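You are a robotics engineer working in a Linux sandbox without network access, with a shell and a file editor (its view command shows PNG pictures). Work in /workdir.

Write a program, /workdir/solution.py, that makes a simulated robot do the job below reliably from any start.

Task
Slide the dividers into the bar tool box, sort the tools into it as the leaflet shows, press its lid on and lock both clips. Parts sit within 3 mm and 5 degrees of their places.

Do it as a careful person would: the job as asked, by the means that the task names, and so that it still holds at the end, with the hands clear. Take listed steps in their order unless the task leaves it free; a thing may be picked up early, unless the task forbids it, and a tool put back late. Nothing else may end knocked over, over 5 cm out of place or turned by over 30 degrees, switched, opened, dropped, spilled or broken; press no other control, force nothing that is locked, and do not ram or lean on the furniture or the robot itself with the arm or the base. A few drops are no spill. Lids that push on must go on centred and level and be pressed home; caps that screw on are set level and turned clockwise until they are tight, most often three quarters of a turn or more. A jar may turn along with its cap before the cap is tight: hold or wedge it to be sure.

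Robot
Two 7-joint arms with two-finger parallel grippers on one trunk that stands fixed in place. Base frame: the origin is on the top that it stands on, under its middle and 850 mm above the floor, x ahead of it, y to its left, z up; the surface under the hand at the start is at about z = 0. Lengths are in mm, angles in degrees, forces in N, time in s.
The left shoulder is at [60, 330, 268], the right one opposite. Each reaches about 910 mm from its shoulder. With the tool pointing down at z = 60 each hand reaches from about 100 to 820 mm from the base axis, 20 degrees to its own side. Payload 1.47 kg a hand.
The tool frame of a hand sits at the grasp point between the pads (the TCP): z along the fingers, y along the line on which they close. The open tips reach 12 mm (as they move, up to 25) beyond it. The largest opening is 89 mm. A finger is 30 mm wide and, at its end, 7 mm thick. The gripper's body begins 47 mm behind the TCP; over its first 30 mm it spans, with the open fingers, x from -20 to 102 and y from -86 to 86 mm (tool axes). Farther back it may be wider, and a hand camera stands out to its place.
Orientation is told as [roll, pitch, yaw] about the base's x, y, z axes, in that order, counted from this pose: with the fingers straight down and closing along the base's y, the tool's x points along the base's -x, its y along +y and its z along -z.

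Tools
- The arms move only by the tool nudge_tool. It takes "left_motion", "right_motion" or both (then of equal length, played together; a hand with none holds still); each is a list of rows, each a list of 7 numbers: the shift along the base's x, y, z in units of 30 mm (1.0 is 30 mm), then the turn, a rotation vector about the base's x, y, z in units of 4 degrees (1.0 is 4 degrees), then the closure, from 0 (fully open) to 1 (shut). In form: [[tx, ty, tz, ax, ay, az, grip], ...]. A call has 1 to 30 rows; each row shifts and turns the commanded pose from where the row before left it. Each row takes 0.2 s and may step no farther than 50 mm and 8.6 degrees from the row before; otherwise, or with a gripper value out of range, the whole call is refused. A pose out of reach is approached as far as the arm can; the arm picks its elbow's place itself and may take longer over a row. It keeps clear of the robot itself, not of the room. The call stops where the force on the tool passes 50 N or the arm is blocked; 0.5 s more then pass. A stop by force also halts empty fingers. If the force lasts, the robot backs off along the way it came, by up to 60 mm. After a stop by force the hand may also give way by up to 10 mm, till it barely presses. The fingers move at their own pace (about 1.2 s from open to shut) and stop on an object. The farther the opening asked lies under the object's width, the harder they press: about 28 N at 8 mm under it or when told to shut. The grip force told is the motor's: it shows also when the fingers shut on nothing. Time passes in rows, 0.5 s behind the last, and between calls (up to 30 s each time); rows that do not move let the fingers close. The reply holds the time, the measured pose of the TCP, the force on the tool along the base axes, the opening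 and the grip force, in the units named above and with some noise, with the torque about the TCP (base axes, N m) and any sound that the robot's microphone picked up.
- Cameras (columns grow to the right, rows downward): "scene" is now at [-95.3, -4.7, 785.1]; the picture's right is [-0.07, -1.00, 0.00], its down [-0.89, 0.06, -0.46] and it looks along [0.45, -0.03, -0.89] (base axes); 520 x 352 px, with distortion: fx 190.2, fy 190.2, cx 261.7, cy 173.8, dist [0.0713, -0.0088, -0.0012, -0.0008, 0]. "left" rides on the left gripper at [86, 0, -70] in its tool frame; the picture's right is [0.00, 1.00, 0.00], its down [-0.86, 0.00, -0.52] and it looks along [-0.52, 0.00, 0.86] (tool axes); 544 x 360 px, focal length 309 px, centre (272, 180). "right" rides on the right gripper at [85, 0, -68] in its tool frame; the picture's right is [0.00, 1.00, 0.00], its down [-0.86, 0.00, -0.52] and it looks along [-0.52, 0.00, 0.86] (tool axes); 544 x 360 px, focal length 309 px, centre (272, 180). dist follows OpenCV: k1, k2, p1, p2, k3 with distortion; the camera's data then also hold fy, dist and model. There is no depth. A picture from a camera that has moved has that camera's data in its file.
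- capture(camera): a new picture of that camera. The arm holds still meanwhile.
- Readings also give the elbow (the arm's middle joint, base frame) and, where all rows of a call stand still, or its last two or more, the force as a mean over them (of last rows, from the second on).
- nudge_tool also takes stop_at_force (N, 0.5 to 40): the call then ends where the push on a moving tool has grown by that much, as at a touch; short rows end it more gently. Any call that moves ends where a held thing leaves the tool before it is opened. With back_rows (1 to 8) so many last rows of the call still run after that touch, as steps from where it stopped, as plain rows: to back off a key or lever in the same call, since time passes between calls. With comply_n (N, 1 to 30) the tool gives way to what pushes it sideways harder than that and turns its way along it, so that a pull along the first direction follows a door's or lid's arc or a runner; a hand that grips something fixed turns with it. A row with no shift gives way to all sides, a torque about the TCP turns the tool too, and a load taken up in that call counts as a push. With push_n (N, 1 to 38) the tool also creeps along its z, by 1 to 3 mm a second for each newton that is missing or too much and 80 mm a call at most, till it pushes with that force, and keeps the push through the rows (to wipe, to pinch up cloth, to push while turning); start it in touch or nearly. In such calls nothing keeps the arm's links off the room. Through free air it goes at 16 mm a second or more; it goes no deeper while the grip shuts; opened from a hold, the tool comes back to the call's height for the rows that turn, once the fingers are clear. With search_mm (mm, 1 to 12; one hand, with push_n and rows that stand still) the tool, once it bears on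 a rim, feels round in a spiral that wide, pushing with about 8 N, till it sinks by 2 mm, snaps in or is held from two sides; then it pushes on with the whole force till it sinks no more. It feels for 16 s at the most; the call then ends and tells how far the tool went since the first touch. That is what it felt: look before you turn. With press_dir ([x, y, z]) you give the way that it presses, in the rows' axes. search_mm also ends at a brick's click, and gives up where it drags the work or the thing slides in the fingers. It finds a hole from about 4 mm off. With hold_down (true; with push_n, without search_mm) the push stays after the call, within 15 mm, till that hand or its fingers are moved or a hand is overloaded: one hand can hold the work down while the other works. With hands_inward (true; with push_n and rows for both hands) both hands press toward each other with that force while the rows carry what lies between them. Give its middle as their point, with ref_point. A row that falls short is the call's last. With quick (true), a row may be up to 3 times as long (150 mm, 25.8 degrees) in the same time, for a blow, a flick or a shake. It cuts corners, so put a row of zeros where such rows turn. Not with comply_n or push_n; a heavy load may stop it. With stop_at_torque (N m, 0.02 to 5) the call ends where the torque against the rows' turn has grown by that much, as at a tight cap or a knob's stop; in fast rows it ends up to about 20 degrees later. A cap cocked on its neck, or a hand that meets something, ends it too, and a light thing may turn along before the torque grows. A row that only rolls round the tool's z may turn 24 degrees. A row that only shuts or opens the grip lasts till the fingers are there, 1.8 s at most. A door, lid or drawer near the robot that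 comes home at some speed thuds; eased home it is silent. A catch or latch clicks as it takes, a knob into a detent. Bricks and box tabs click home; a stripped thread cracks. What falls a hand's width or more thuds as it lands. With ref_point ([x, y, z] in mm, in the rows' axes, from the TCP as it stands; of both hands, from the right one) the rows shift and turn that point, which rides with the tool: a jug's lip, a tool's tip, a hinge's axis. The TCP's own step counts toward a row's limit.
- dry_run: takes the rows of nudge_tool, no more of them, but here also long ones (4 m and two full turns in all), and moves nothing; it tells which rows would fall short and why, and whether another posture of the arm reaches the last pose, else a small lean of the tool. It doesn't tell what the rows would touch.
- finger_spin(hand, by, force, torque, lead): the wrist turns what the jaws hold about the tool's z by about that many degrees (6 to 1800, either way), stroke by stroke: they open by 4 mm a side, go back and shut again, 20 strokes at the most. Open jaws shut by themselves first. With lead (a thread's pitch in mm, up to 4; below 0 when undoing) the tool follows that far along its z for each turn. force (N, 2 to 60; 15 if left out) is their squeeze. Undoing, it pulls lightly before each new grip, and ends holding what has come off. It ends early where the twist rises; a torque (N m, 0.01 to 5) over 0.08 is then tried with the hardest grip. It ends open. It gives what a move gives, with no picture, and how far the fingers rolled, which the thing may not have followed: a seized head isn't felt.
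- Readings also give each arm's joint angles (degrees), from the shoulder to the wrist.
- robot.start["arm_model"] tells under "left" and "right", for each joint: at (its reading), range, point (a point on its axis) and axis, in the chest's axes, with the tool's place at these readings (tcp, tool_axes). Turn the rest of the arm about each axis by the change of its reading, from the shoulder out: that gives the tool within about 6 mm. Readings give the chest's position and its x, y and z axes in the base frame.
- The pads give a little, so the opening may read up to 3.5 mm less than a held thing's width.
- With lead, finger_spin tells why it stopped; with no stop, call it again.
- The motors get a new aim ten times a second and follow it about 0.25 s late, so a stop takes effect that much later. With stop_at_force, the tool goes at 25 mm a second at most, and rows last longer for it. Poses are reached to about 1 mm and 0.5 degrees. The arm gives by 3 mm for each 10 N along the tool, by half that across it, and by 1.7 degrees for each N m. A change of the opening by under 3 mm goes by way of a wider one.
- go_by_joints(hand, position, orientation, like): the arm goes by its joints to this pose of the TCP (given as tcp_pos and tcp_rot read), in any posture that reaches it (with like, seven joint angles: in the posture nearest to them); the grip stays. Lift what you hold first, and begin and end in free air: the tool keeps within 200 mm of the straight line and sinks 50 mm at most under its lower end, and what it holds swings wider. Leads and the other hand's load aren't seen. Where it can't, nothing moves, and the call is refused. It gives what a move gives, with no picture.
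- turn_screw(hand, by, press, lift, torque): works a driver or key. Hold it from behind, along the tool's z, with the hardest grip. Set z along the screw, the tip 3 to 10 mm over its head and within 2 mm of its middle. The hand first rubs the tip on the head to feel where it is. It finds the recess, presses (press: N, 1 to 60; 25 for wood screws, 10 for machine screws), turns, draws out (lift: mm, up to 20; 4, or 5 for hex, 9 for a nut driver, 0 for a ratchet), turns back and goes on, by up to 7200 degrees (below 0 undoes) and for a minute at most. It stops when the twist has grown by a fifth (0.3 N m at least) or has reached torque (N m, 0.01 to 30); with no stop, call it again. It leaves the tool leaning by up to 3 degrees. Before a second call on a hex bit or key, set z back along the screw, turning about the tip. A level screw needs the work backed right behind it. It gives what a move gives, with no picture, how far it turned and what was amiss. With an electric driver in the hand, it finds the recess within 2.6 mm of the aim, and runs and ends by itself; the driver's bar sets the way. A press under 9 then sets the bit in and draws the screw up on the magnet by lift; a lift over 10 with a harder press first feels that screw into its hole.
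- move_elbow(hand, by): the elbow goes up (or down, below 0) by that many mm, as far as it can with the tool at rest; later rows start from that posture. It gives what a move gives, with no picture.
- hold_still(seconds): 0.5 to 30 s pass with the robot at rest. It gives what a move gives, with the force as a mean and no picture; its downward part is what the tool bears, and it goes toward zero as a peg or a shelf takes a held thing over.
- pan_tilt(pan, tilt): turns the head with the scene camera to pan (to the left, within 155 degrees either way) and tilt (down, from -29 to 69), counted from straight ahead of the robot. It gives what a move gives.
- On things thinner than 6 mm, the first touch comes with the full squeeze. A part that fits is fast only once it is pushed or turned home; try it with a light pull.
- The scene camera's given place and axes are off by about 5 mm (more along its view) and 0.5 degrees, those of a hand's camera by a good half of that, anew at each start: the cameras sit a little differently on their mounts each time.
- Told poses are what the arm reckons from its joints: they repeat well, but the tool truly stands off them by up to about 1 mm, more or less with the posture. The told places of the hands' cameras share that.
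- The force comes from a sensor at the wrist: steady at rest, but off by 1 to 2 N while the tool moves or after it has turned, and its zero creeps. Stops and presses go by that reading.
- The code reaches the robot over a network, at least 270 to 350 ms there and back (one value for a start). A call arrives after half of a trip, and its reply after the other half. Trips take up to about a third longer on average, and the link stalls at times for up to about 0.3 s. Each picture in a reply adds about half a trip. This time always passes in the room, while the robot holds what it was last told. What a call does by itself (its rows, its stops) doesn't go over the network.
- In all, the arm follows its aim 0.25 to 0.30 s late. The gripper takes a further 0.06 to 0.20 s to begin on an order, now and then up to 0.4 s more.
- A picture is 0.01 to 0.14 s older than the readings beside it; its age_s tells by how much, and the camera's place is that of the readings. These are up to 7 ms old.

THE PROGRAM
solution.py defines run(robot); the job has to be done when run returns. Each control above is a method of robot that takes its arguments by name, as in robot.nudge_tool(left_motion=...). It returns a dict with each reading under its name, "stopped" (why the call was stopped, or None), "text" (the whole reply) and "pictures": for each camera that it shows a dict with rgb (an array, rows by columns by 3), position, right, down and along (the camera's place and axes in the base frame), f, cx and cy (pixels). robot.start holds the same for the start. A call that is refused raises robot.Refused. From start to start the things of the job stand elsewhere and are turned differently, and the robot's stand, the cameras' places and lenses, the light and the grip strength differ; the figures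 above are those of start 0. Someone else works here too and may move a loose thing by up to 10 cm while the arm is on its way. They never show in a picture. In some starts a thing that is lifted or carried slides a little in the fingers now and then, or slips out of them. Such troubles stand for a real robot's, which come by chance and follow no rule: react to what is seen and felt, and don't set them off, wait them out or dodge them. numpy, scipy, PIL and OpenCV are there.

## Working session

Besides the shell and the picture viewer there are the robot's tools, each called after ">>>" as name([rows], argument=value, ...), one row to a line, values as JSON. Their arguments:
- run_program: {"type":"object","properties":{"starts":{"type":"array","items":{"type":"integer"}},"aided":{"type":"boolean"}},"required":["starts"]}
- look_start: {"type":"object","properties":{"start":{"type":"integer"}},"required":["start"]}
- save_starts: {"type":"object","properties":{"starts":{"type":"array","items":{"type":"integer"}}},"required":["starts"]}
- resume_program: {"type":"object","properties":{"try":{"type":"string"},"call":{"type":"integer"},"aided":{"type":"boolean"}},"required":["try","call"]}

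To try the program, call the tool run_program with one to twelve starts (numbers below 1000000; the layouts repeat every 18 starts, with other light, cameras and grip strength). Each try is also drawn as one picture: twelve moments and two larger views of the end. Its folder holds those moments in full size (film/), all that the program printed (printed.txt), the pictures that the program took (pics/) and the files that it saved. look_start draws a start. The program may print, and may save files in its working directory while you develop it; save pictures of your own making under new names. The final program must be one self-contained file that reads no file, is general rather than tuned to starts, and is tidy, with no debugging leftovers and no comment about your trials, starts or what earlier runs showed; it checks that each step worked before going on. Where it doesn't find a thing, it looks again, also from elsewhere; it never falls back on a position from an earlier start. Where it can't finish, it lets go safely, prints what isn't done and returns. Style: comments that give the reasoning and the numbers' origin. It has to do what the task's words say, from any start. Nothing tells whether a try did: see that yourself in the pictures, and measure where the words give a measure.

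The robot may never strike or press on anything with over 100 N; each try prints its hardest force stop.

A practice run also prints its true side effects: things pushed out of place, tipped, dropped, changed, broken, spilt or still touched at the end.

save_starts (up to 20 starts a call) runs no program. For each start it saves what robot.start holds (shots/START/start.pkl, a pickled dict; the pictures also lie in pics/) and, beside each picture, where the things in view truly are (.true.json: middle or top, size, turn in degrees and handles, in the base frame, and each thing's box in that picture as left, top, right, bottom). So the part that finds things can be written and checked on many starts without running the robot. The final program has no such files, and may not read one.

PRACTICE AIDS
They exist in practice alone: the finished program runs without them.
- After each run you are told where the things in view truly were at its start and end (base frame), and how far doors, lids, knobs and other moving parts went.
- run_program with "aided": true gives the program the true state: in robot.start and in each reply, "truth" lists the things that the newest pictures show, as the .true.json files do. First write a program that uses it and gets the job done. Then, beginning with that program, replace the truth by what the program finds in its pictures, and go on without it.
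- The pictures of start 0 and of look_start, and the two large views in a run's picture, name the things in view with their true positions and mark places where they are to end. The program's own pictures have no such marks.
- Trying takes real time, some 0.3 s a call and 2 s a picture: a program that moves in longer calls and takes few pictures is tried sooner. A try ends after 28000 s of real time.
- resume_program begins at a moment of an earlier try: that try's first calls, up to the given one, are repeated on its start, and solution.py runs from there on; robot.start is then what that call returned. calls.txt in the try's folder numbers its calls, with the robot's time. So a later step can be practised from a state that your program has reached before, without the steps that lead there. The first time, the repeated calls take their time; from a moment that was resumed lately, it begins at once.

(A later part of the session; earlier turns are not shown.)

View /tmp/sc1.png

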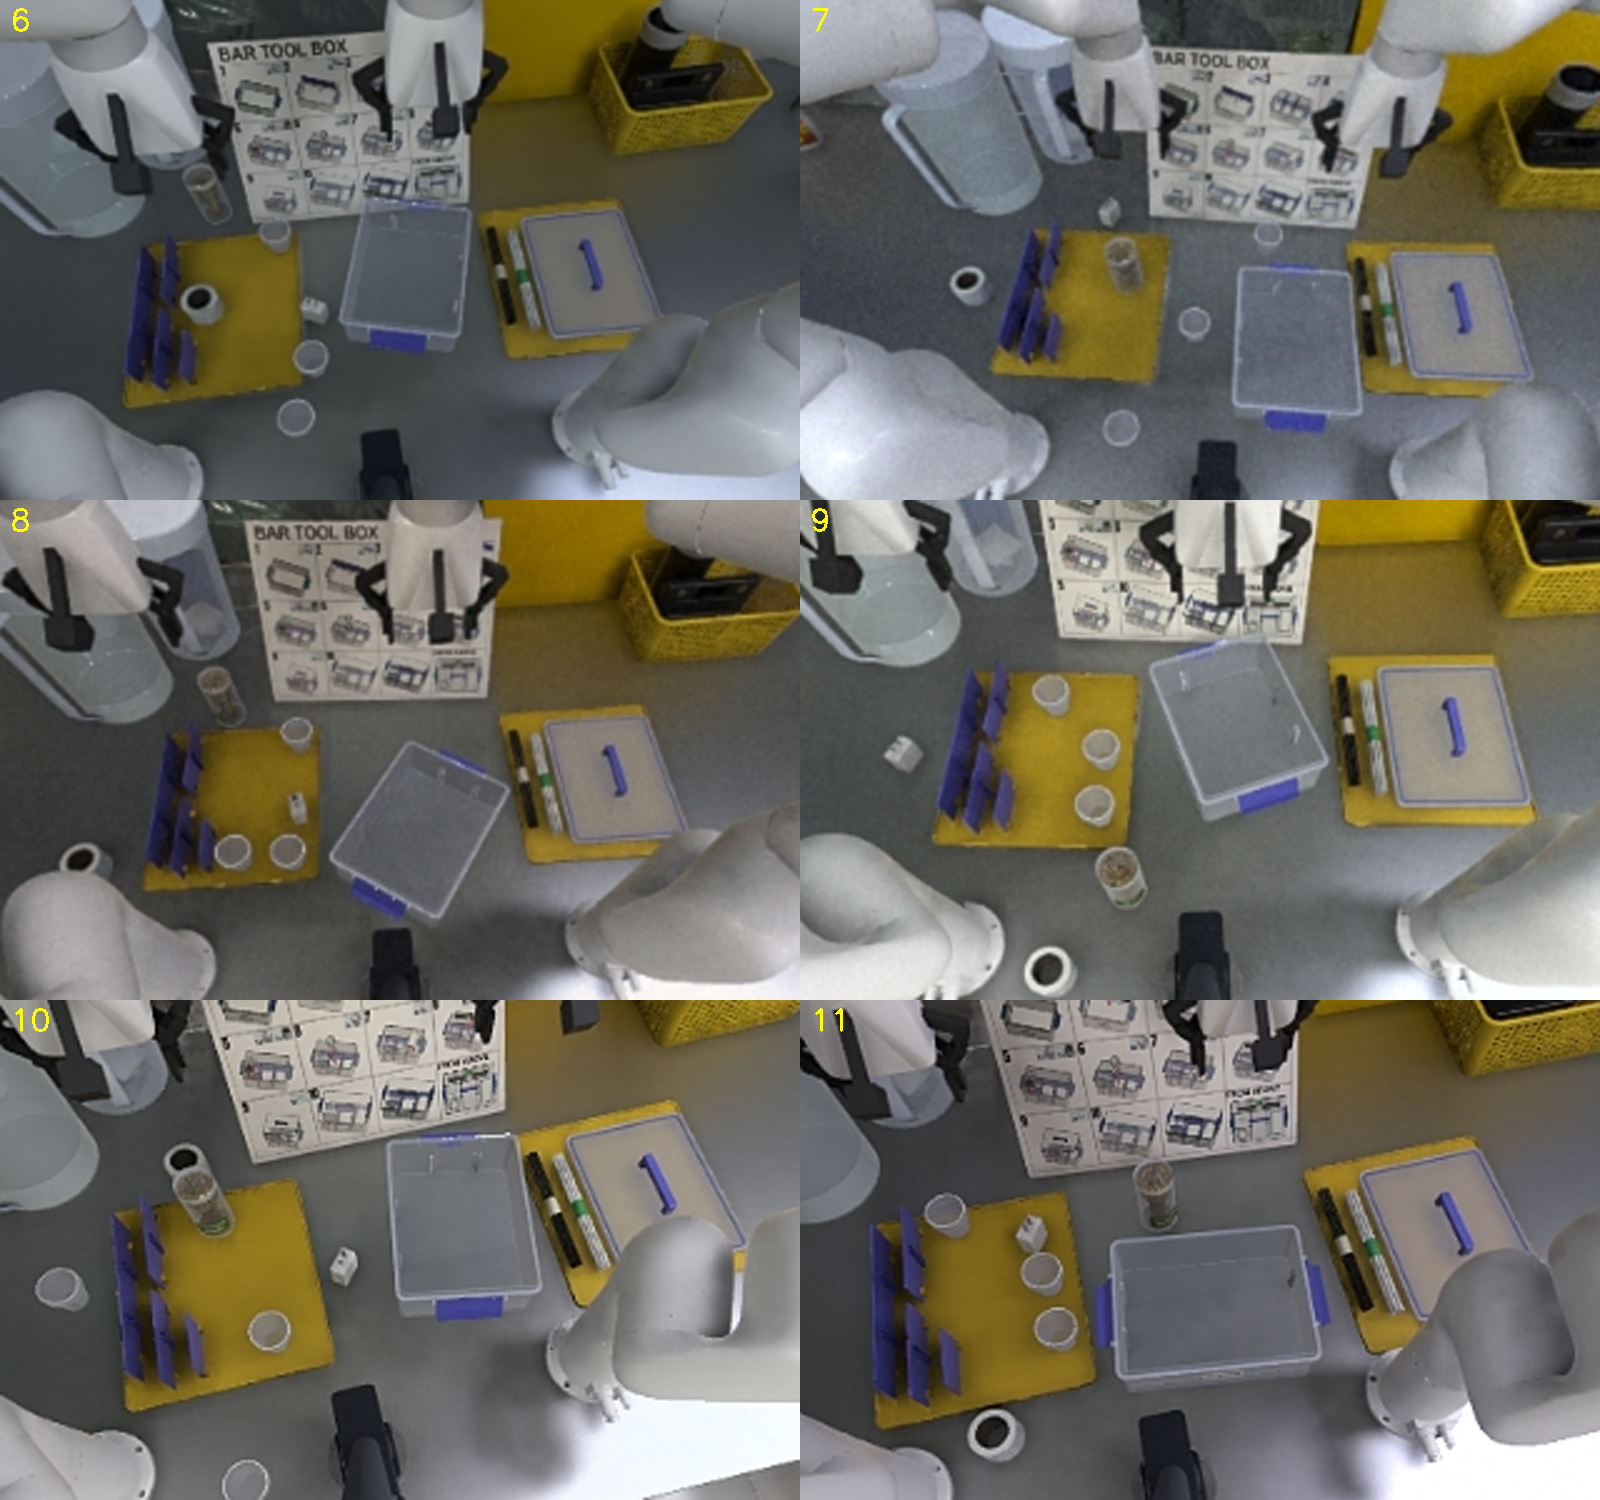

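View /tmp/sc2.png

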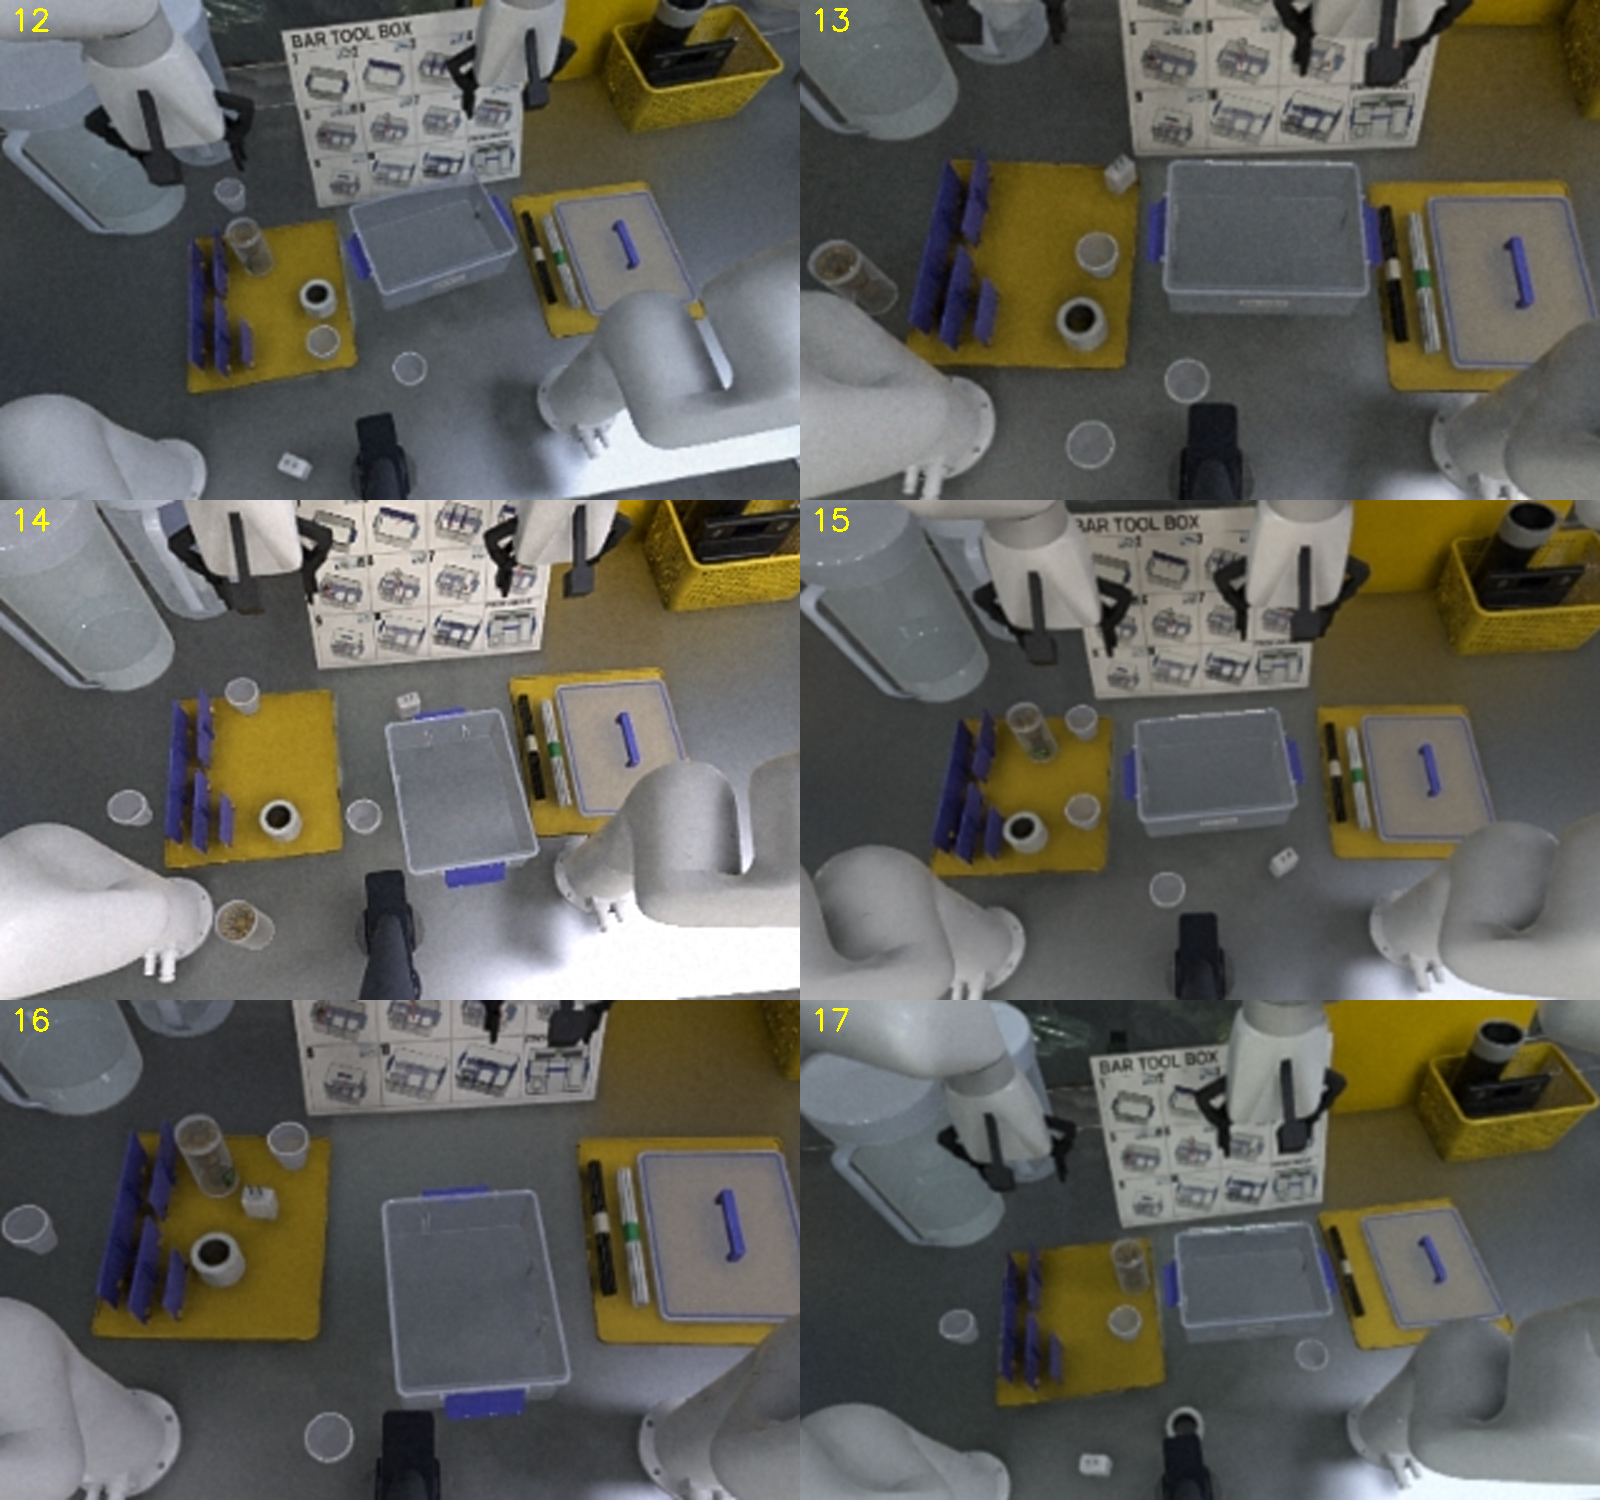

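```bash
mkdir -p /workdir/dev; cd /workdir/dev; cat > base0.py <<'E'
import numpy as np, cv2, time, json, pickle
from scipy.spatial.transform import Rotation as Rot
R0=np.diag([-1.,1,-1])
def RPY(r,p,y): return Rot.from_euler('xyz',[r,p,y],degrees=True).as_matrix()@R0
def toRPY(R): return Rot.from_matrix(R@R0).as_euler('xyz',degrees=True)
class B:
    def __init__(s,robot):
        s.r=robot; s.last=dict(robot.start); s.g={'left':0.,'right':0.}
    def upd(s,o):
        s.last.update(o); return o
    def pose(s,h): return np.array(s.last[h+'_tcp_pos']),RPY(*s.last[h+'_tcp_rot'])
    def rows(s,h,p,R,step=45,astep=8):
        p0,Rn=s.pose(h)
        if R is None: R=Rn
        d=np.array(p)-p0; rv=Rot.from_matrix(R@Rn.T).as_rotvec(degrees=True)
        n=int(max(1,np.ceil(np.linalg.norm(d)/step),np.ceil(np.linalg.norm(rv)/astep)))
        return [[*(d/n/30),*(rv/n/4),s.g[h]] for i in range(n)]
    def go(s,h,p,R=None,step=45,astep=8,**k):
        rows=s.rows(h,p,R,step,astep)
        for i in range(0,len(rows),30):
            o=s.upd(s.r.nudge_tool(**{h+'_motion':[[float(v) for v in r] for r in rows[i:i+30]]},**k))
            if o['stopped']: print('STOP',o['stopped']); break
        s.show(h,'go %s'%np.round(p,1))
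        return o
    def rel(s,h,d,n=1,rv=(0,0,0),**k):
        o=s.upd(s.r.nudge_tool(**{h+'_motion':[[*(float(v)/n/30 for v in d),*(float(v)/n/4 for v in rv),s.g[h]]]*n},**k))
        s.show(h,'rel %s %s'%(np.round(d,1),o['stopped']))
        return o
    def grip(s,h,w):
        s.g[h]=float(np.clip(1-w/89.,0,1))
        o=s.upd(s.r.nudge_tool(**{h+'_motion':[[0,0,0,0,0,0,s.g[h]]]}))
        s.show(h,'grip %s'%w); return o
    def show(s,h,t=''):
        L=s.last
        print(L['time_s'],h,t,'->',L[h+'_tcp_pos'],L[h+'_tcp_rot'],'F',L[h+'_ft_force'],'T',L[h+'_wrist_torque'],'w',L[h+'_width'],L[h+'_finger_force'],'q',L[h+'_joint angles'])
    def cap(s,c):
        o=s.r.capture(camera=c); return o
    def camgo(s,h,campos,R):
        return s.go(h,np.array(campos)-R@np.array([86,0,-70.]),R)
E
cat > e1.py <<'E'
def run(robot):
    import os,sys
    print(os.getcwd(),sys.version)
    b=B(robot)
    o=b.go('left',[330,330,350],RPY(0,0,0)); print(o['text']); print(o.keys(), o['pictures'].keys())
    R=RPY(0,-32,0)
    al=R@np.array([-.52,0,.86])
    for v in [235,150,65]:
        for y in ([-142,68] if v!=150 else [68,-142]):
            tgt=np.array([570+v*.454,y,v*.891])
            b.camgo('right',tgt-al*190,R)
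            o=b.cap('right')
    print(o['text'],o.keys())
    print(o.get('truth'))
E
cat base0.py e1.py > ../solution.py
```

```text
(no output)
```

>>> run_program(starts=[0], aided=true)

```text
start 0: the program ran to its end; ended at 17 s after 13 calls; force stops 0; side effects: none; picture: runs/003_start0/film.png
truly, at the start (base frame, mm): bar tool box middle [333.0, -66.0, 43.0], turned -90.0 degrees; long divider middle [345.0, 371.0, 34.0], turned 0.0 degrees; cross divider middle [420.0, 331.0, 34.0], turned 0.0 degrees; cross divider middle [270.0, 331.0, 34.0], turned 0.0 degrees; short divider middle [250.0, 291.0, 34.0], turned 0.0 degrees; sticker roll middle [270.0, 237.0, 26.0], turned -90.0 degrees; spare charger middle [511.0, 55.0, 29.0], turned 47.0 degrees; cased whisk middle [564.0, 282.0, 53.0], turned -8.0 degrees; straw bundle middle [336.0, -253.0, 15.0], turned -5.0 degrees; straw bundle middle [319.0, -290.0, 15.0], turned -5.0 degrees; small measuring cup middle [87.0, 31.0, 24.0], turned -180.0 degrees; small measuring cup middle [301.0, 447.0, 24.0], turned 71.0 degrees; small measuring cup middle [461.0, 136.0, 30.0], turned -79.0 degrees; tool box lid middle [314.0, -410.0, 24.0], turned -5.0 degrees; right lid clip middle [333.0, -204.0, 58.0], turned to 149.5 degrees (shut 0.0, open 150.0); tool box leaflet middle [666.0, -37.0, 133.0], turned -91.0 degrees
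truly, at the end (base frame, mm): bar tool box middle [333.0, -66.0, 43.0], turned -90.0 degrees; long divider middle [345.0, 371.0, 34.0], turned 0.0 degrees; cross divider middle [420.0, 331.0, 34.0], turned 0.0 degrees; cross divider middle [270.0, 331.0, 34.0], turned 0.0 degrees; short divider middle [250.0, 291.0, 34.0], turned 0.0 degrees; sticker roll middle [270.0, 237.0, 26.0], turned -90.0 degrees; spare charger middle [511.0, 55.0, 29.0], turned 47.0 degrees; cased whisk middle [564.0, 282.0, 53.0], turned -8.0 degrees; straw bundle middle [336.0, -253.0, 15.0], turned -5.0 degrees; straw bundle middle [319.0, -290.0, 15.0], turned -5.0 degrees; small measuring cup middle [87.0, 31.0, 24.0], turned -180.0 degrees; small measuring cup middle [301.0, 447.0, 24.0], turned 71.0 degrees; small measuring cup middle [461.0, 136.0, 30.0], turned -79.0 degrees; tool box lid middle [314.0, -410.0, 24.0], turned -5.0 degrees; tool box leaflet middle [666.0, -37.0, 133.0], turned -91.0 degrees; left lid clip middle [333.0, 73.0, 58.0], turned to 149.5 degrees (shut 0.0, open 150.0)
truly, parts that move: right lid clip turns from 0 (shut) to 150 (open) degrees: 149.5 at the start, 149.5 to 149.5 on the way, 149.5 at the end; left lid clip turns from 0 (shut) to 150 (open) degrees: 149.5 at the start, 149.5 to 149.5 on the way, 149.5 at the end
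] [0.1, -31.8, -0.2] F [-0.3, 0.0, -0.9] T [0.02, -0.04, -0.01] w 88.9 0.1 q [63.6, 25.2, -22.0, 111.5, -31.5, 25.2, -108.1]
taken dict_keys(['stopped', 'text', 'taken', 'truth', 'pictures'])
[{'name': 'bar tool box', 'centre': [333.0, -66.0, 43.0], 'size': [266.0, 195.0, 86.0], 'yaw': -90.0, 'tilt': 0, 'foot_top_z': [0.0, 86.0]}, {'name': 'long divider', 'centre': [345.0, 371.0, 34.0], 'size': [238.0, 13.0, 55.0], 'yaw': 0.0, 'tilt': 0, 'foot_top_z': [6.0, 61.0]}, {'name': 'cross divider', 'centre': [420.0, 331.0, 34.0], 'size': [128.0, 13.0, 55.0], 'yaw': 0.0, 'tilt': 0, 'foot_top_z': [6.0, 61.0]}, {'name': 'cross divider', 'centre': [270.0, 331.0, 34.0], 'size': [128.0, 13.0, 55.0], 'yaw': 0.0, 'tilt': 0, 'foot_top_z': [6.0, 61.0]}, {'name': 'short divider', 'centre': [250.0, 291.0, 34.0], 'size': [77.0, 3.0, 55.0], 'yaw': 0.0, 'tilt': 0, 'foot_top_z': [6.0, 61.0]}, {'name': 'sticker roll', 'centre': [270.0, 237.0, 26.0], 'size': [58.0, 58.0, 40.0], 'yaw': -90.0, 'tilt': 0, 'foot_top_z': [6.0, 46.0]}, {'name': 'spare charger', 'centre': [511.0, 55.0, 29.0], 'size': [40.0, 24.0, 58.0], 'yaw': 47.0, 'tilt': 0, 'foot_top_z': [0.0, 58.0]}, {'name': 'cased whisk', 'centre': [564.0, 282.0, 53.0], 'size': [54.0, 54.0, 105.0], 'yaw': -8.0, 'tilt': 0, 'foot_top_z': [0.0, 105.0]}, {'name': 'straw bundle', 'centre': [336.0, -253.0, 15.0], 'size': [200.0, 20.0, 18.0], 'yaw': -5.0, 'tilt': 0, 'foot_top_z': [6.0, 24.0]}, {'name': 'straw bundle', 'centre': [319.0, -290.0, 15.0], 'size': [200.0, 20.0, 18.0], 'yaw': -5.0, 'tilt': 0, 'foot_top_z': [6.0, 24.0]}, {'name': 'small measuring cup', 'centre': [87.0, 31.0, 24.0], 'size': [53.0, 52.0, 48.0], 'yaw': -180.0, 'tilt': 0, 'foot_top_z': [0.0, 48.0]}, {'name': 'small measuring cup', 'centre': [301.0, 447.0, 24.0], 'size': [53.0, 52.0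, 48.0], 'yaw': 71.0, 'tilt': 0, 'foot_top_z': [0.0, 48.0]}, {'name': 'small measuring cup', 'centre': [461.0, 136.0, 30.0], 'size': [53.0, 52.0, 48.0], 'yaw': -79.0, 'tilt': 0, 'foot_top_z': [6.0, 54.0]}, {'name': 'tool box lid', 'centre': [314.0, -410.0, 24.0], 'size': [254.0, 194.0, 36.0], 'yaw': -5.0, 'tilt': 0, 'foot_top_z': [6.0, 42.0]}, {'name': 'tool box leaflet', 'centre': [666.0, -37.0, 133.0], 'size': [420.0, 193.0, 265.0], 'yaw': -91.0, 'tilt': 0, 'foot_top_z': [0.0, 265.0]}, {'name': 'left lid clip', 'centre': [333.0, 73.0, 58.0], 'handles': [[333.0, 73.0, 49.0]], 'moves': 'turns', 'axis': [-1.0, 0.0, 0.0], 'pivot': [333.0, 65.0, 70.0], 'now': 149.5, 'shut_open': [0.0, 150.0]}]
```

```bash
cd /workdir/runs/003_start0; ls . pics film; cut -c1-250 printed.txt | head -40; cat calls.txt | cut -c1-150; python3 -c "
import cv2,glob,numpy as np
fs=sorted(glob.glob('pics/*right.png'))[-6:]
ims=[cv2.resize(cv2.imread(f)[::-1,::-1],None,fx=1.7,fy=1.7,interpolation=cv2.INTER_CUBIC) for f in fs]
cv2.imwrite('/tmp/a.png',np.vstack([np.hstack([ims[1],ims[0]]),np.hstack([ims[2],ims[3]]),np.hstack([ims[5],ims[4]])]))"
```

```text
.:
calls.txt
film
film.png
pics
printed.txt
solution.py

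film:
00_0s.png
01_0s.png
02_6s.png
03_6s.png
04_6s.png
05_11s.png
06_11s.png
07_16s.png
08_16s.png
09_16s.png
10_17s.png
11_17s.png

pics:
000_left.json
000_left.png
000_right.json
000_right.png
000_scene.json
000_scene.png
003_right.json
003_right.png
006_right.json
006_right.png
008_right.json
008_right.png
011_right.json
011_right.png
013_right.json
013_right.png
016_right.json
016_right.png
/workdir/runs/003_start0 3.13.15 (main, Aug  5 2026, 12:25:43) [GCC 15.3.0]
1.9 left go [330 330 350] -> [330.0, 330.4, 350.2] [-0.2, 0.0, 0.1] F [-0.1, 0.1, 0.2] T [-0.02, -0.01, 0.0] w 88.9 0.0 q [49.5, -49.9, -29.1, 130.0, -21.8, 95.5, -152.4]
time_s: 1.9
left_tcp_pos: [330.0, 330.4, 350.2]
left_tcp_rot: [-0.2, 0.0, 0.1]
left_ft_force: [-0.1, 0.1, 0.2]
left_wrist_torque: [-0.02, -0.01, 0.0]
left_width: 88.9
left_finger_force: 0.0
left_joint angles: [49.5, -49.9, -29.1, 130.0, -21.8, 95.5, -152.4]
left_elbow: [-47.1, 495.1, 492.0]
right_tcp_pos: [443.9, -132.4, 272.1]
right_tcp_rot: [0.1, -0.1, -0.1]
right_ft_force: [-0.1, -0.1, 0.0]
right_wrist_torque: [0.02, 0.0, 0.01]
right_width: 88.9
right_finger_force: 0.1
right_joint angles: [53.6, -9.7, -24.6, 119.1, -4.3, 69.7, -149.2]
right_elbow: [75.9, -345.0, 564.9]
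left joints allow a turn about the tool's z of: [90.0, -360.0]
chest position: [-0.0, 0.0, 268.0]
chest axes: [[1.0, 0.0001, 0.0], [-0.0001, 1.0, 0.0], [0.0, 0.0, 1.0]]
head pan, tilt: [-4.2, 62.9]
dict_keys(['stopped', 'text', 'time_s', 'left_tcp_pos', 'left_tcp_rot', 'left_ft_force', 'left_wrist_torque', 'left_width', 'left_finger_force', 'left_joint angles', 'left_elbow', 'right_tcp_pos', 'right_tcp_rot', 'right_ft_force', 'right_wrist_torqu
3.7 right go [ 616.3 -142.   281.8] -> [616.3, -142.0, 281.9] [-0.1, -31.8, 0.1] F [-0.3, -0.1, -0.8] T [0.03, -0.04, 0.01] w 88.9 0.0 q [47.3, 2.5, -26.6, 117.1, -18.9, 32.1, -145.5]
6.2 right go [616.3  68.  281.8] -> [616.6, 68.0, 281.8] [-0.2, -32.2, 0.0] F [0.1, -0.3, -0.8] T [0.06, -0.03, 0.04] w 88.9 0.1 q [57.4, 24.8, -20.8, 87.4, -16.6, 45.3, -130.5]
8.0 right go [577.8  68.  206.1] -> [577.7, 68.5, 206.7] [0.4, -32.2, -0.2] F [-0.2, -0.2, -0.7] T [0.04, -0.02, 0.01] w 88.9 0.1 q [61.0, 23.0, -21.6, 102.1, -23.2, 34.0, -120.4]
11.2 right go [ 577.8 -142.   206.1] -> [577.6, -141.7, 205.9] [-0.2, -31.7, 0.3] F [-0.4, 0.0, -0.7] T [0.02, -0.07, 0.0] w 88.9 0.0 q [48.1, 2.0, -27.2, 130.1, -29.6, 20.8, -133.7]
13.1 right go [ 539.2 -142.   130.3] -> [539.7, -142.3, 130.3] [0.0, -32.1, 0.1] F [0.0, -0.4, -0.6] T [0.04, 0.0, 0.02] w 88.9 0.2 q [49.1, 6.3, -30.0, 138.2, -50.9, 9.5, -111.4]
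16.3 right go [539.2  68.  130.3] -> [539.2, 66.9, 130.2] [0.1, -31.8, -0.2] F [-0.3, 0.0, -0.9] T [0.02, -0.04, -0.01] w 88.9 0.1 q [63.6, 25.2, -22.0, 111.5, -31.5, 25.2, -108.1]
taken dict_keys(['stopped', 'text', 'taken', 'truth', 'pictures'])
[{'name': 'bar tool box', 'centre': [333.0, -66.0, 43.0], 'size': [266.0, 195.0, 86.0], 'yaw': -90.0, 'tilt': 0, 'foot_top_z': [0.0, 86.0]}, {'name': 'long divider', 'centre': [345.0, 371.0, 34.0], 'size': [238.0, 13.0, 55.0], 'yaw': 0.0, 'tilt': 0, 
1 1.9 s nudge_tool
2 3.7 s nudge_tool
3 4.1 s capture
4 6.2 s nudge_tool
5 6.5 s capture
6 8.0 s nudge_tool
7 8.4 s capture
8 11.2 s nudge_tool
9 11.6 s capture
10 13.1 s nudge_tool
11 13.5 s capture
12 16.3 s nudge_tool
13 16.7 s capture
```

View /tmp/a.png

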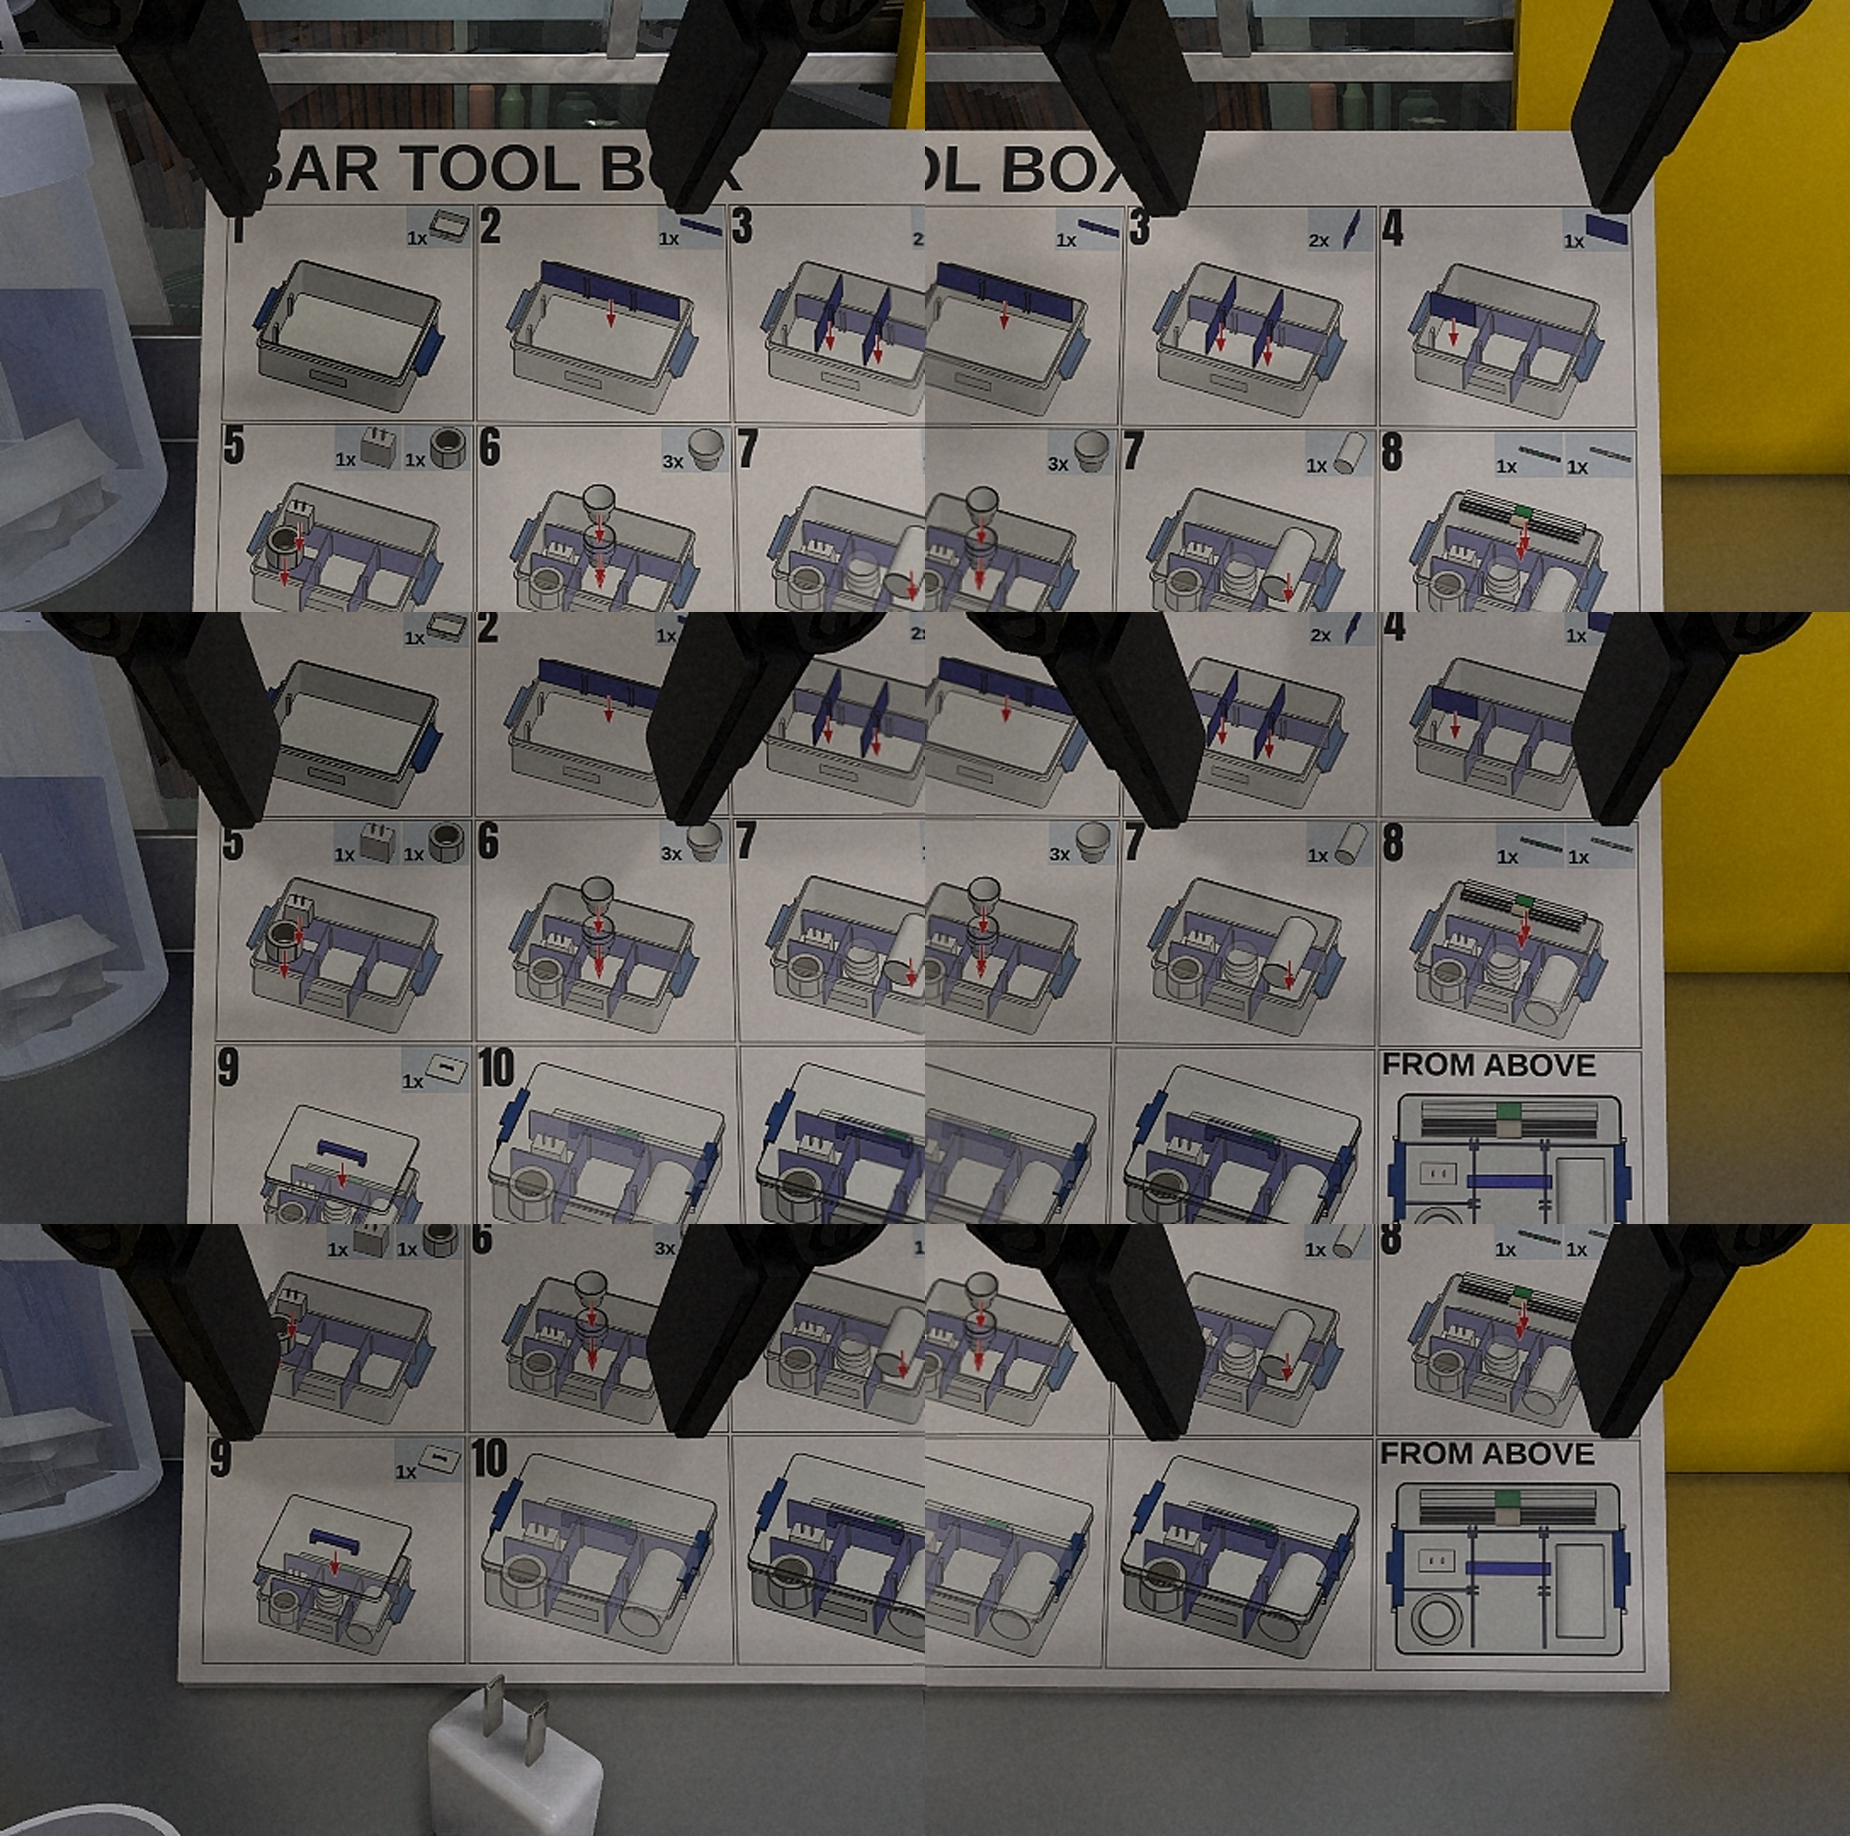

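View /workdir/runs/003_start0/film.png

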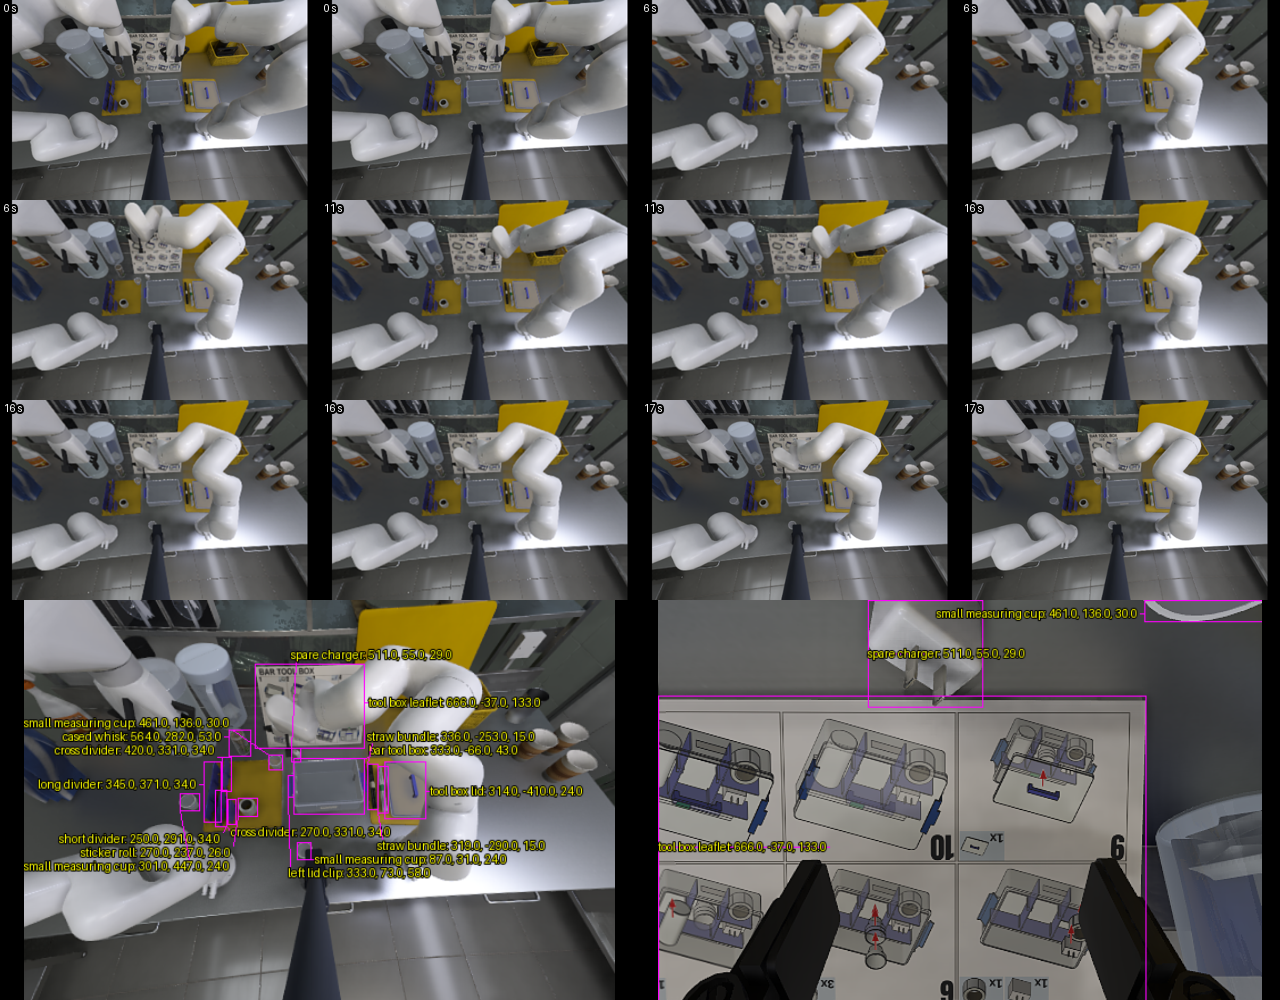

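```bash
cd /workdir/dev; cat > e2.py <<'E'
def look(b,h,tgt,dist,R):
    al=R@np.array([-.517,0,.856])
    b.camgo(h,np.array(tgt)-al*dist,R)
    b.upd(b.r.hold_still(seconds=0.5))
    return b.cap(h)
def run(robot):
    b=B(robot)
    o=b.go('left',[330,330,350],RPY(0,0,0))
    R=RPY(0,-32,0)
    for v,y in [(220,-140),(220,10),(135,65),(135,-140),(50,-190),(50,-140),(50,-88)]:
        tgt=np.array([570+v*.454+(y+37)*.017,y,v*.891])
        look(b,'right',tgt,125,R)
    b.go('right',[450,-66,250],RPY(0,0,0))
    look(b,'right',[333,-66,40],270,RPY(0,31,0))
    look(b,'right',[333,-66,40],270,RPY(0,0,0))
    look(b,'right',[333,20,40],190,RPY(0,0,90))
    look(b,'right',[333,40,40],170,RPY(0,25,90))
    b.go('right',[350,-100,200],RPY(0,0,0))
    look(b,'right',[333,-150,40],190,RPY(0,0,-90))
    look(b,'right',[333,-190,60],150,RPY(0,25,-90))
    b.go('right',[350,-100,200],RPY(0,0,0))
    look(b,'right',[333,-204,60],160,RPY(0,-20,0))
    look(b,'right',[333,-204,60],170,RPY(0,-10,90))
    b.go('right',[400,-300,250],RPY(0,0,0))
    look(b,'right',[320,-370,20],290,RPY(0,31,0))
    look(b,'right',[314,-410,30],160,RPY(0,-10,-70))
    look(b,'left',[345,300,30],280,RPY(0,31,0))
    look(b,'left',[280,310,30],170,RPY(0,10,0))
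    look(b,'left',[340,330,30],220,RPY(0,-10,80))
    b.go('left',[400,300,250],RPY(0,0,0))
    look(b,'left',[485,100,30],170,RPY(0,-10,0))
    b.go('left',[450,200,200],RPY(0,0,0))
    look(b,'left',[564,282,53],220,RPY(0,-25,0))
E
cat base0.py e2.py > ../solution.py
```

```text
(no output)
```

>>> run_program(starts=[0], aided=true)

```text
start 0: the program ran to its end; ended at 110 s after 73 calls; force stops 0; side effects: none; picture: runs/004_start0/film.png
truly, at the start (base frame, mm): bar tool box middle [333.0, -66.0, 43.0], turned -90.0 degrees; long divider middle [345.0, 371.0, 34.0], turned 0.0 degrees; cross divider middle [420.0, 331.0, 34.0], turned 0.0 degrees; cross divider middle [270.0, 331.0, 34.0], turned 0.0 degrees; short divider middle [250.0, 291.0, 34.0], turned 0.0 degrees; sticker roll middle [270.0, 237.0, 26.0], turned -90.0 degrees; spare charger middle [511.0, 55.0, 29.0], turned 47.0 degrees; cased whisk middle [564.0, 282.0, 53.0], turned -8.0 degrees; straw bundle middle [336.0, -253.0, 15.0], turned -5.0 degrees; straw bundle middle [319.0, -290.0, 15.0], turned -5.0 degrees; small measuring cup middle [87.0, 31.0, 24.0], turned -180.0 degrees; small measuring cup middle [301.0, 447.0, 24.0], turned 71.0 degrees; small measuring cup middle [461.0, 136.0, 30.0], turned -79.0 degrees; tool box lid middle [314.0, -410.0, 24.0], turned -5.0 degrees; right lid clip middle [333.0, -204.0, 58.0], turned to 149.5 degrees (shut 0.0, open 150.0); tool box leaflet middle [666.0, -37.0, 133.0], turned -91.0 degrees
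truly, at the end (base frame, mm): bar tool box middle [333.0, -66.0, 43.0], turned -90.0 degrees; long divider middle [345.0, 371.0, 34.0], turned 0.0 degrees; cross divider middle [420.0, 331.0, 34.0], turned 0.0 degrees; cross divider middle [270.0, 331.0, 34.0], turned 0.0 degrees; short divider middle [250.0, 291.0, 34.0], turned 0.0 degrees; sticker roll middle [270.0, 237.0, 26.0], turned -90.0 degrees; spare charger middle [511.0, 55.0, 29.0], turned 47.0 degrees; cased whisk middle [564.0, 282.0, 53.0], turned -8.0 degrees; straw bundle middle [336.0, -253.0, 15.0], turned -5.0 degrees; straw bundle middle [319.0, -290.0, 15.0], turned -5.0 degrees; small measuring cup middle [87.0, 31.0, 24.0], turned -180.0 degrees; small measuring cup middle [301.0, 447.0, 24.0], turned 71.0 degrees; small measuring cup middle [461.0, 136.0, 30.0], turned -79.0 degrees; tool box lid middle [314.0, -410.0, 24.0], turned -5.0 degrees; right tool tray middle [317.0, -374.0, 5.0], turned -95.0 degrees; right lid clip middle [333.0, -204.0, 58.0], turned to 149.5 degrees (shut 0.0, open 150.0)
truly, parts that move: right lid clip turns from 0 (shut) to 150 (open) degrees: 149.5 at the start, 149.5 to 149.5 on the way, 149.5 at the end; left lid clip turns from 0 (shut) to 150 (open) degrees: 149.5 at the start, 149.5 to 149.5 on the way, 149.5 at the end
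2.3  109.4] -> [333.0, -222.3, 109.5] [0.1, 25.1, -90.1] F [0.4, 0.5, 0.6] T [-0.12, 0.08, 0.1] w 88.9 0.1 q [71.7, -72.0, -78.2, 162.5, -56.1, 56.7, -42.8]
64.1 right go [ 350 -100  200] -> [349.9, -100.0, 200.1] [0.2, 0.1, 0.3] F [0.0, 0.0, -0.1] T [0.01, -0.01, -0.01] w 88.9 0.0 q [122.9, -61.0, -65.5, 134.8, -52.9, 84.9, -97.8]
65.6 right go [ 313.2 -204.   124. ] -> [312.6, -203.5, 122.5] [-0.1, -20.2, -0.1] F [-0.2, -0.1, -0.5] T [0.01, 0.0, 0.01] w 88.9 0.0 q [89.2, -76.2, -59.4, 170.5, -78.2, 78.6, -95.4]
70.5 right go [ 333. -219.  134.] -> [329.2, -214.3, 132.3] [-1.1, -11.6, 72.3] F [-0.4, -0.2, -0.5] T [0.07, -0.09, -0.1] w 88.9 0.1 q [100.8, -115.8, -65.9, 158.6, -79.7, 111.1, -175.6]
75.5 right go [ 400 -300  250] -> [400.4, -300.7, 250.1] [0.0, -0.1, 0.0] F [0.0, -0.2, -0.4] T [0.01, -0.01, 0.0] w 88.9 0.1 q [98.2, -78.6, -54.5, 131.8, -56.6, 106.9, -121.1]
77.9 right go [ 357.  -370.   205.7] -> [357.8, -369.4, 205.9] [-0.2, 30.7, 0.0] F [0.3, 0.1, 0.6] T [-0.02, -0.05, 0.01] w 88.9 0.1 q [98.8, -77.4, -69.5, 119.7, -44.5, 122.1, -128.1]
82.8 right go [ 311.1 -402.1   96.5] -> [310.2, -402.9, 96.3] [0.1, -9.8, -69.9] F [0.2, 0.3, -0.1] T [-0.05, 0.1, 0.04] w 88.9 0.0 q [56.4, -83.6, -68.1, 165.7, -76.3, 92.7, -67.1]
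86.7 left go [382.  300.  205.7] -> [382.1, 299.6, 205.8] [-0.1, 31.0, -0.3] F [-0.4, -0.5, -0.3] T [0.05, -0.03, -0.04] w 88.9 0.0 q [75.2, -1.6, -70.8, 120.7, 0.9, 90.7, -175.6]
90.3 left go [291.3 310.  104.7] -> [292.4, 310.1, 104.7] [0.0, 10.1, 0.2] F [0.0, -0.1, -0.5] T [0.02, 0.03, 0.0] w 88.9 0.1 q [50.9, -41.2, -49.7, 162.3, -32.0, 62.6, -149.0]
95.5 left go [331.7 282.9 141.7] -> [331.5, 282.7, 141.5] [0.1, -10.1, 79.9] F [-0.3, -0.1, -0.6] T [0.01, -0.01, 0.03] w 88.9 0.0 q [36.4, -33.6, -19.9, 160.3, -25.3, 56.3, -65.3]
100.5 left go [400 300 250] -> [399.4, 300.6, 250.6] [0.2, 0.2, -0.1] F [-0.2, -0.2, -0.4] T [0.02, -0.01, -0.01] w 88.9 0.0 q [57.4, -37.2, -42.8, 136.7, -25.4, 74.3, -151.7]
102.7 left go [470. 100. 104.] -> [470.0, 99.4, 104.0] [-0.1, -10.0, -0.1] F [-0.5, -0.2, -0.3] T [0.0, -0.08, -0.01] w 88.9 0.0 q [74.7, 8.3, -43.8, 135.1, 1.3, 30.3, -149.5]
106.4 left go [450 200 200] -> [449.7, 200.1, 199.7] [0.0, -0.6, -0.1] F [-0.1, -0.4, -0.3] T [0.05, 0.0, -0.02] w 88.9 0.1 q [71.9, -15.6, -50.6, 132.1, -14.4, 58.2, -150.1]
108.1 left go [488.9 282.  148.5] -> [489.8, 281.9, 148.7] [-0.1, -24.5, 0.3] F [-0.2, -0.4, -0.3] T [0.03, -0.05, 0.01] w 88.9 0.1 q [53.6, -17.1, -51.0, 151.3, -44.2, 19.8, -139.4]
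```

```bash
cd /workdir/dev; cat > mont.py <<'E'
#!/usr/bin/env python3
# usage: mont.py out cols scale flip files...
import sys,cv2,numpy as np,os
out,cols,sc,flip=sys.argv[1],int(sys.argv[2]),float(sys.argv[3]),int(sys.argv[4])
ims=[]
for f in sys.argv[5:]:
    im=cv2.imread(f)
    if flip and 'scene' not in f: im=im[::-1,::-1]
    im=cv2.resize(im,(int(544*sc),int(360*sc)),interpolation=cv2.INTER_CUBIC if sc>1 else cv2.INTER_AREA)
    cv2.putText(im,os.path.basename(f)[:-4],(5,15),0,.5,(0,255,255),1)
    ims.append(im)
while len(ims)%cols: ims.append(ims[0]*0)
cv2.imwrite(out,np.vstack([np.hstack(ims[i:i+cols]) for i in range(0,len(ims),cols)]))
E
chmod +x mont.py; cd ../runs/004_start0/pics; F=($(ls *.png | tail -n +4)); echo ${F[@]}; /workdir/dev/mont.py /tmp/a.png 2 1.7 1 ${F[2]} ${F[3]} ${F[4]} ${F[1]}; /workdir/dev/mont.py /tmp/b.png 2 1.5 1 ${F[@]:7:8}
```

```text
005_right.png 008_right.png 012_right.png 016_right.png 019_right.png 023_right.png 027_right.png 032_right.png 035_right.png 039_right.png 043_right.png 048_right.png 052_right.png 057_right.png 061_right.png 066_right.png 070_right.png 073_left.png 077_left.png 081_left.png 086_left.png 091_left.png
```

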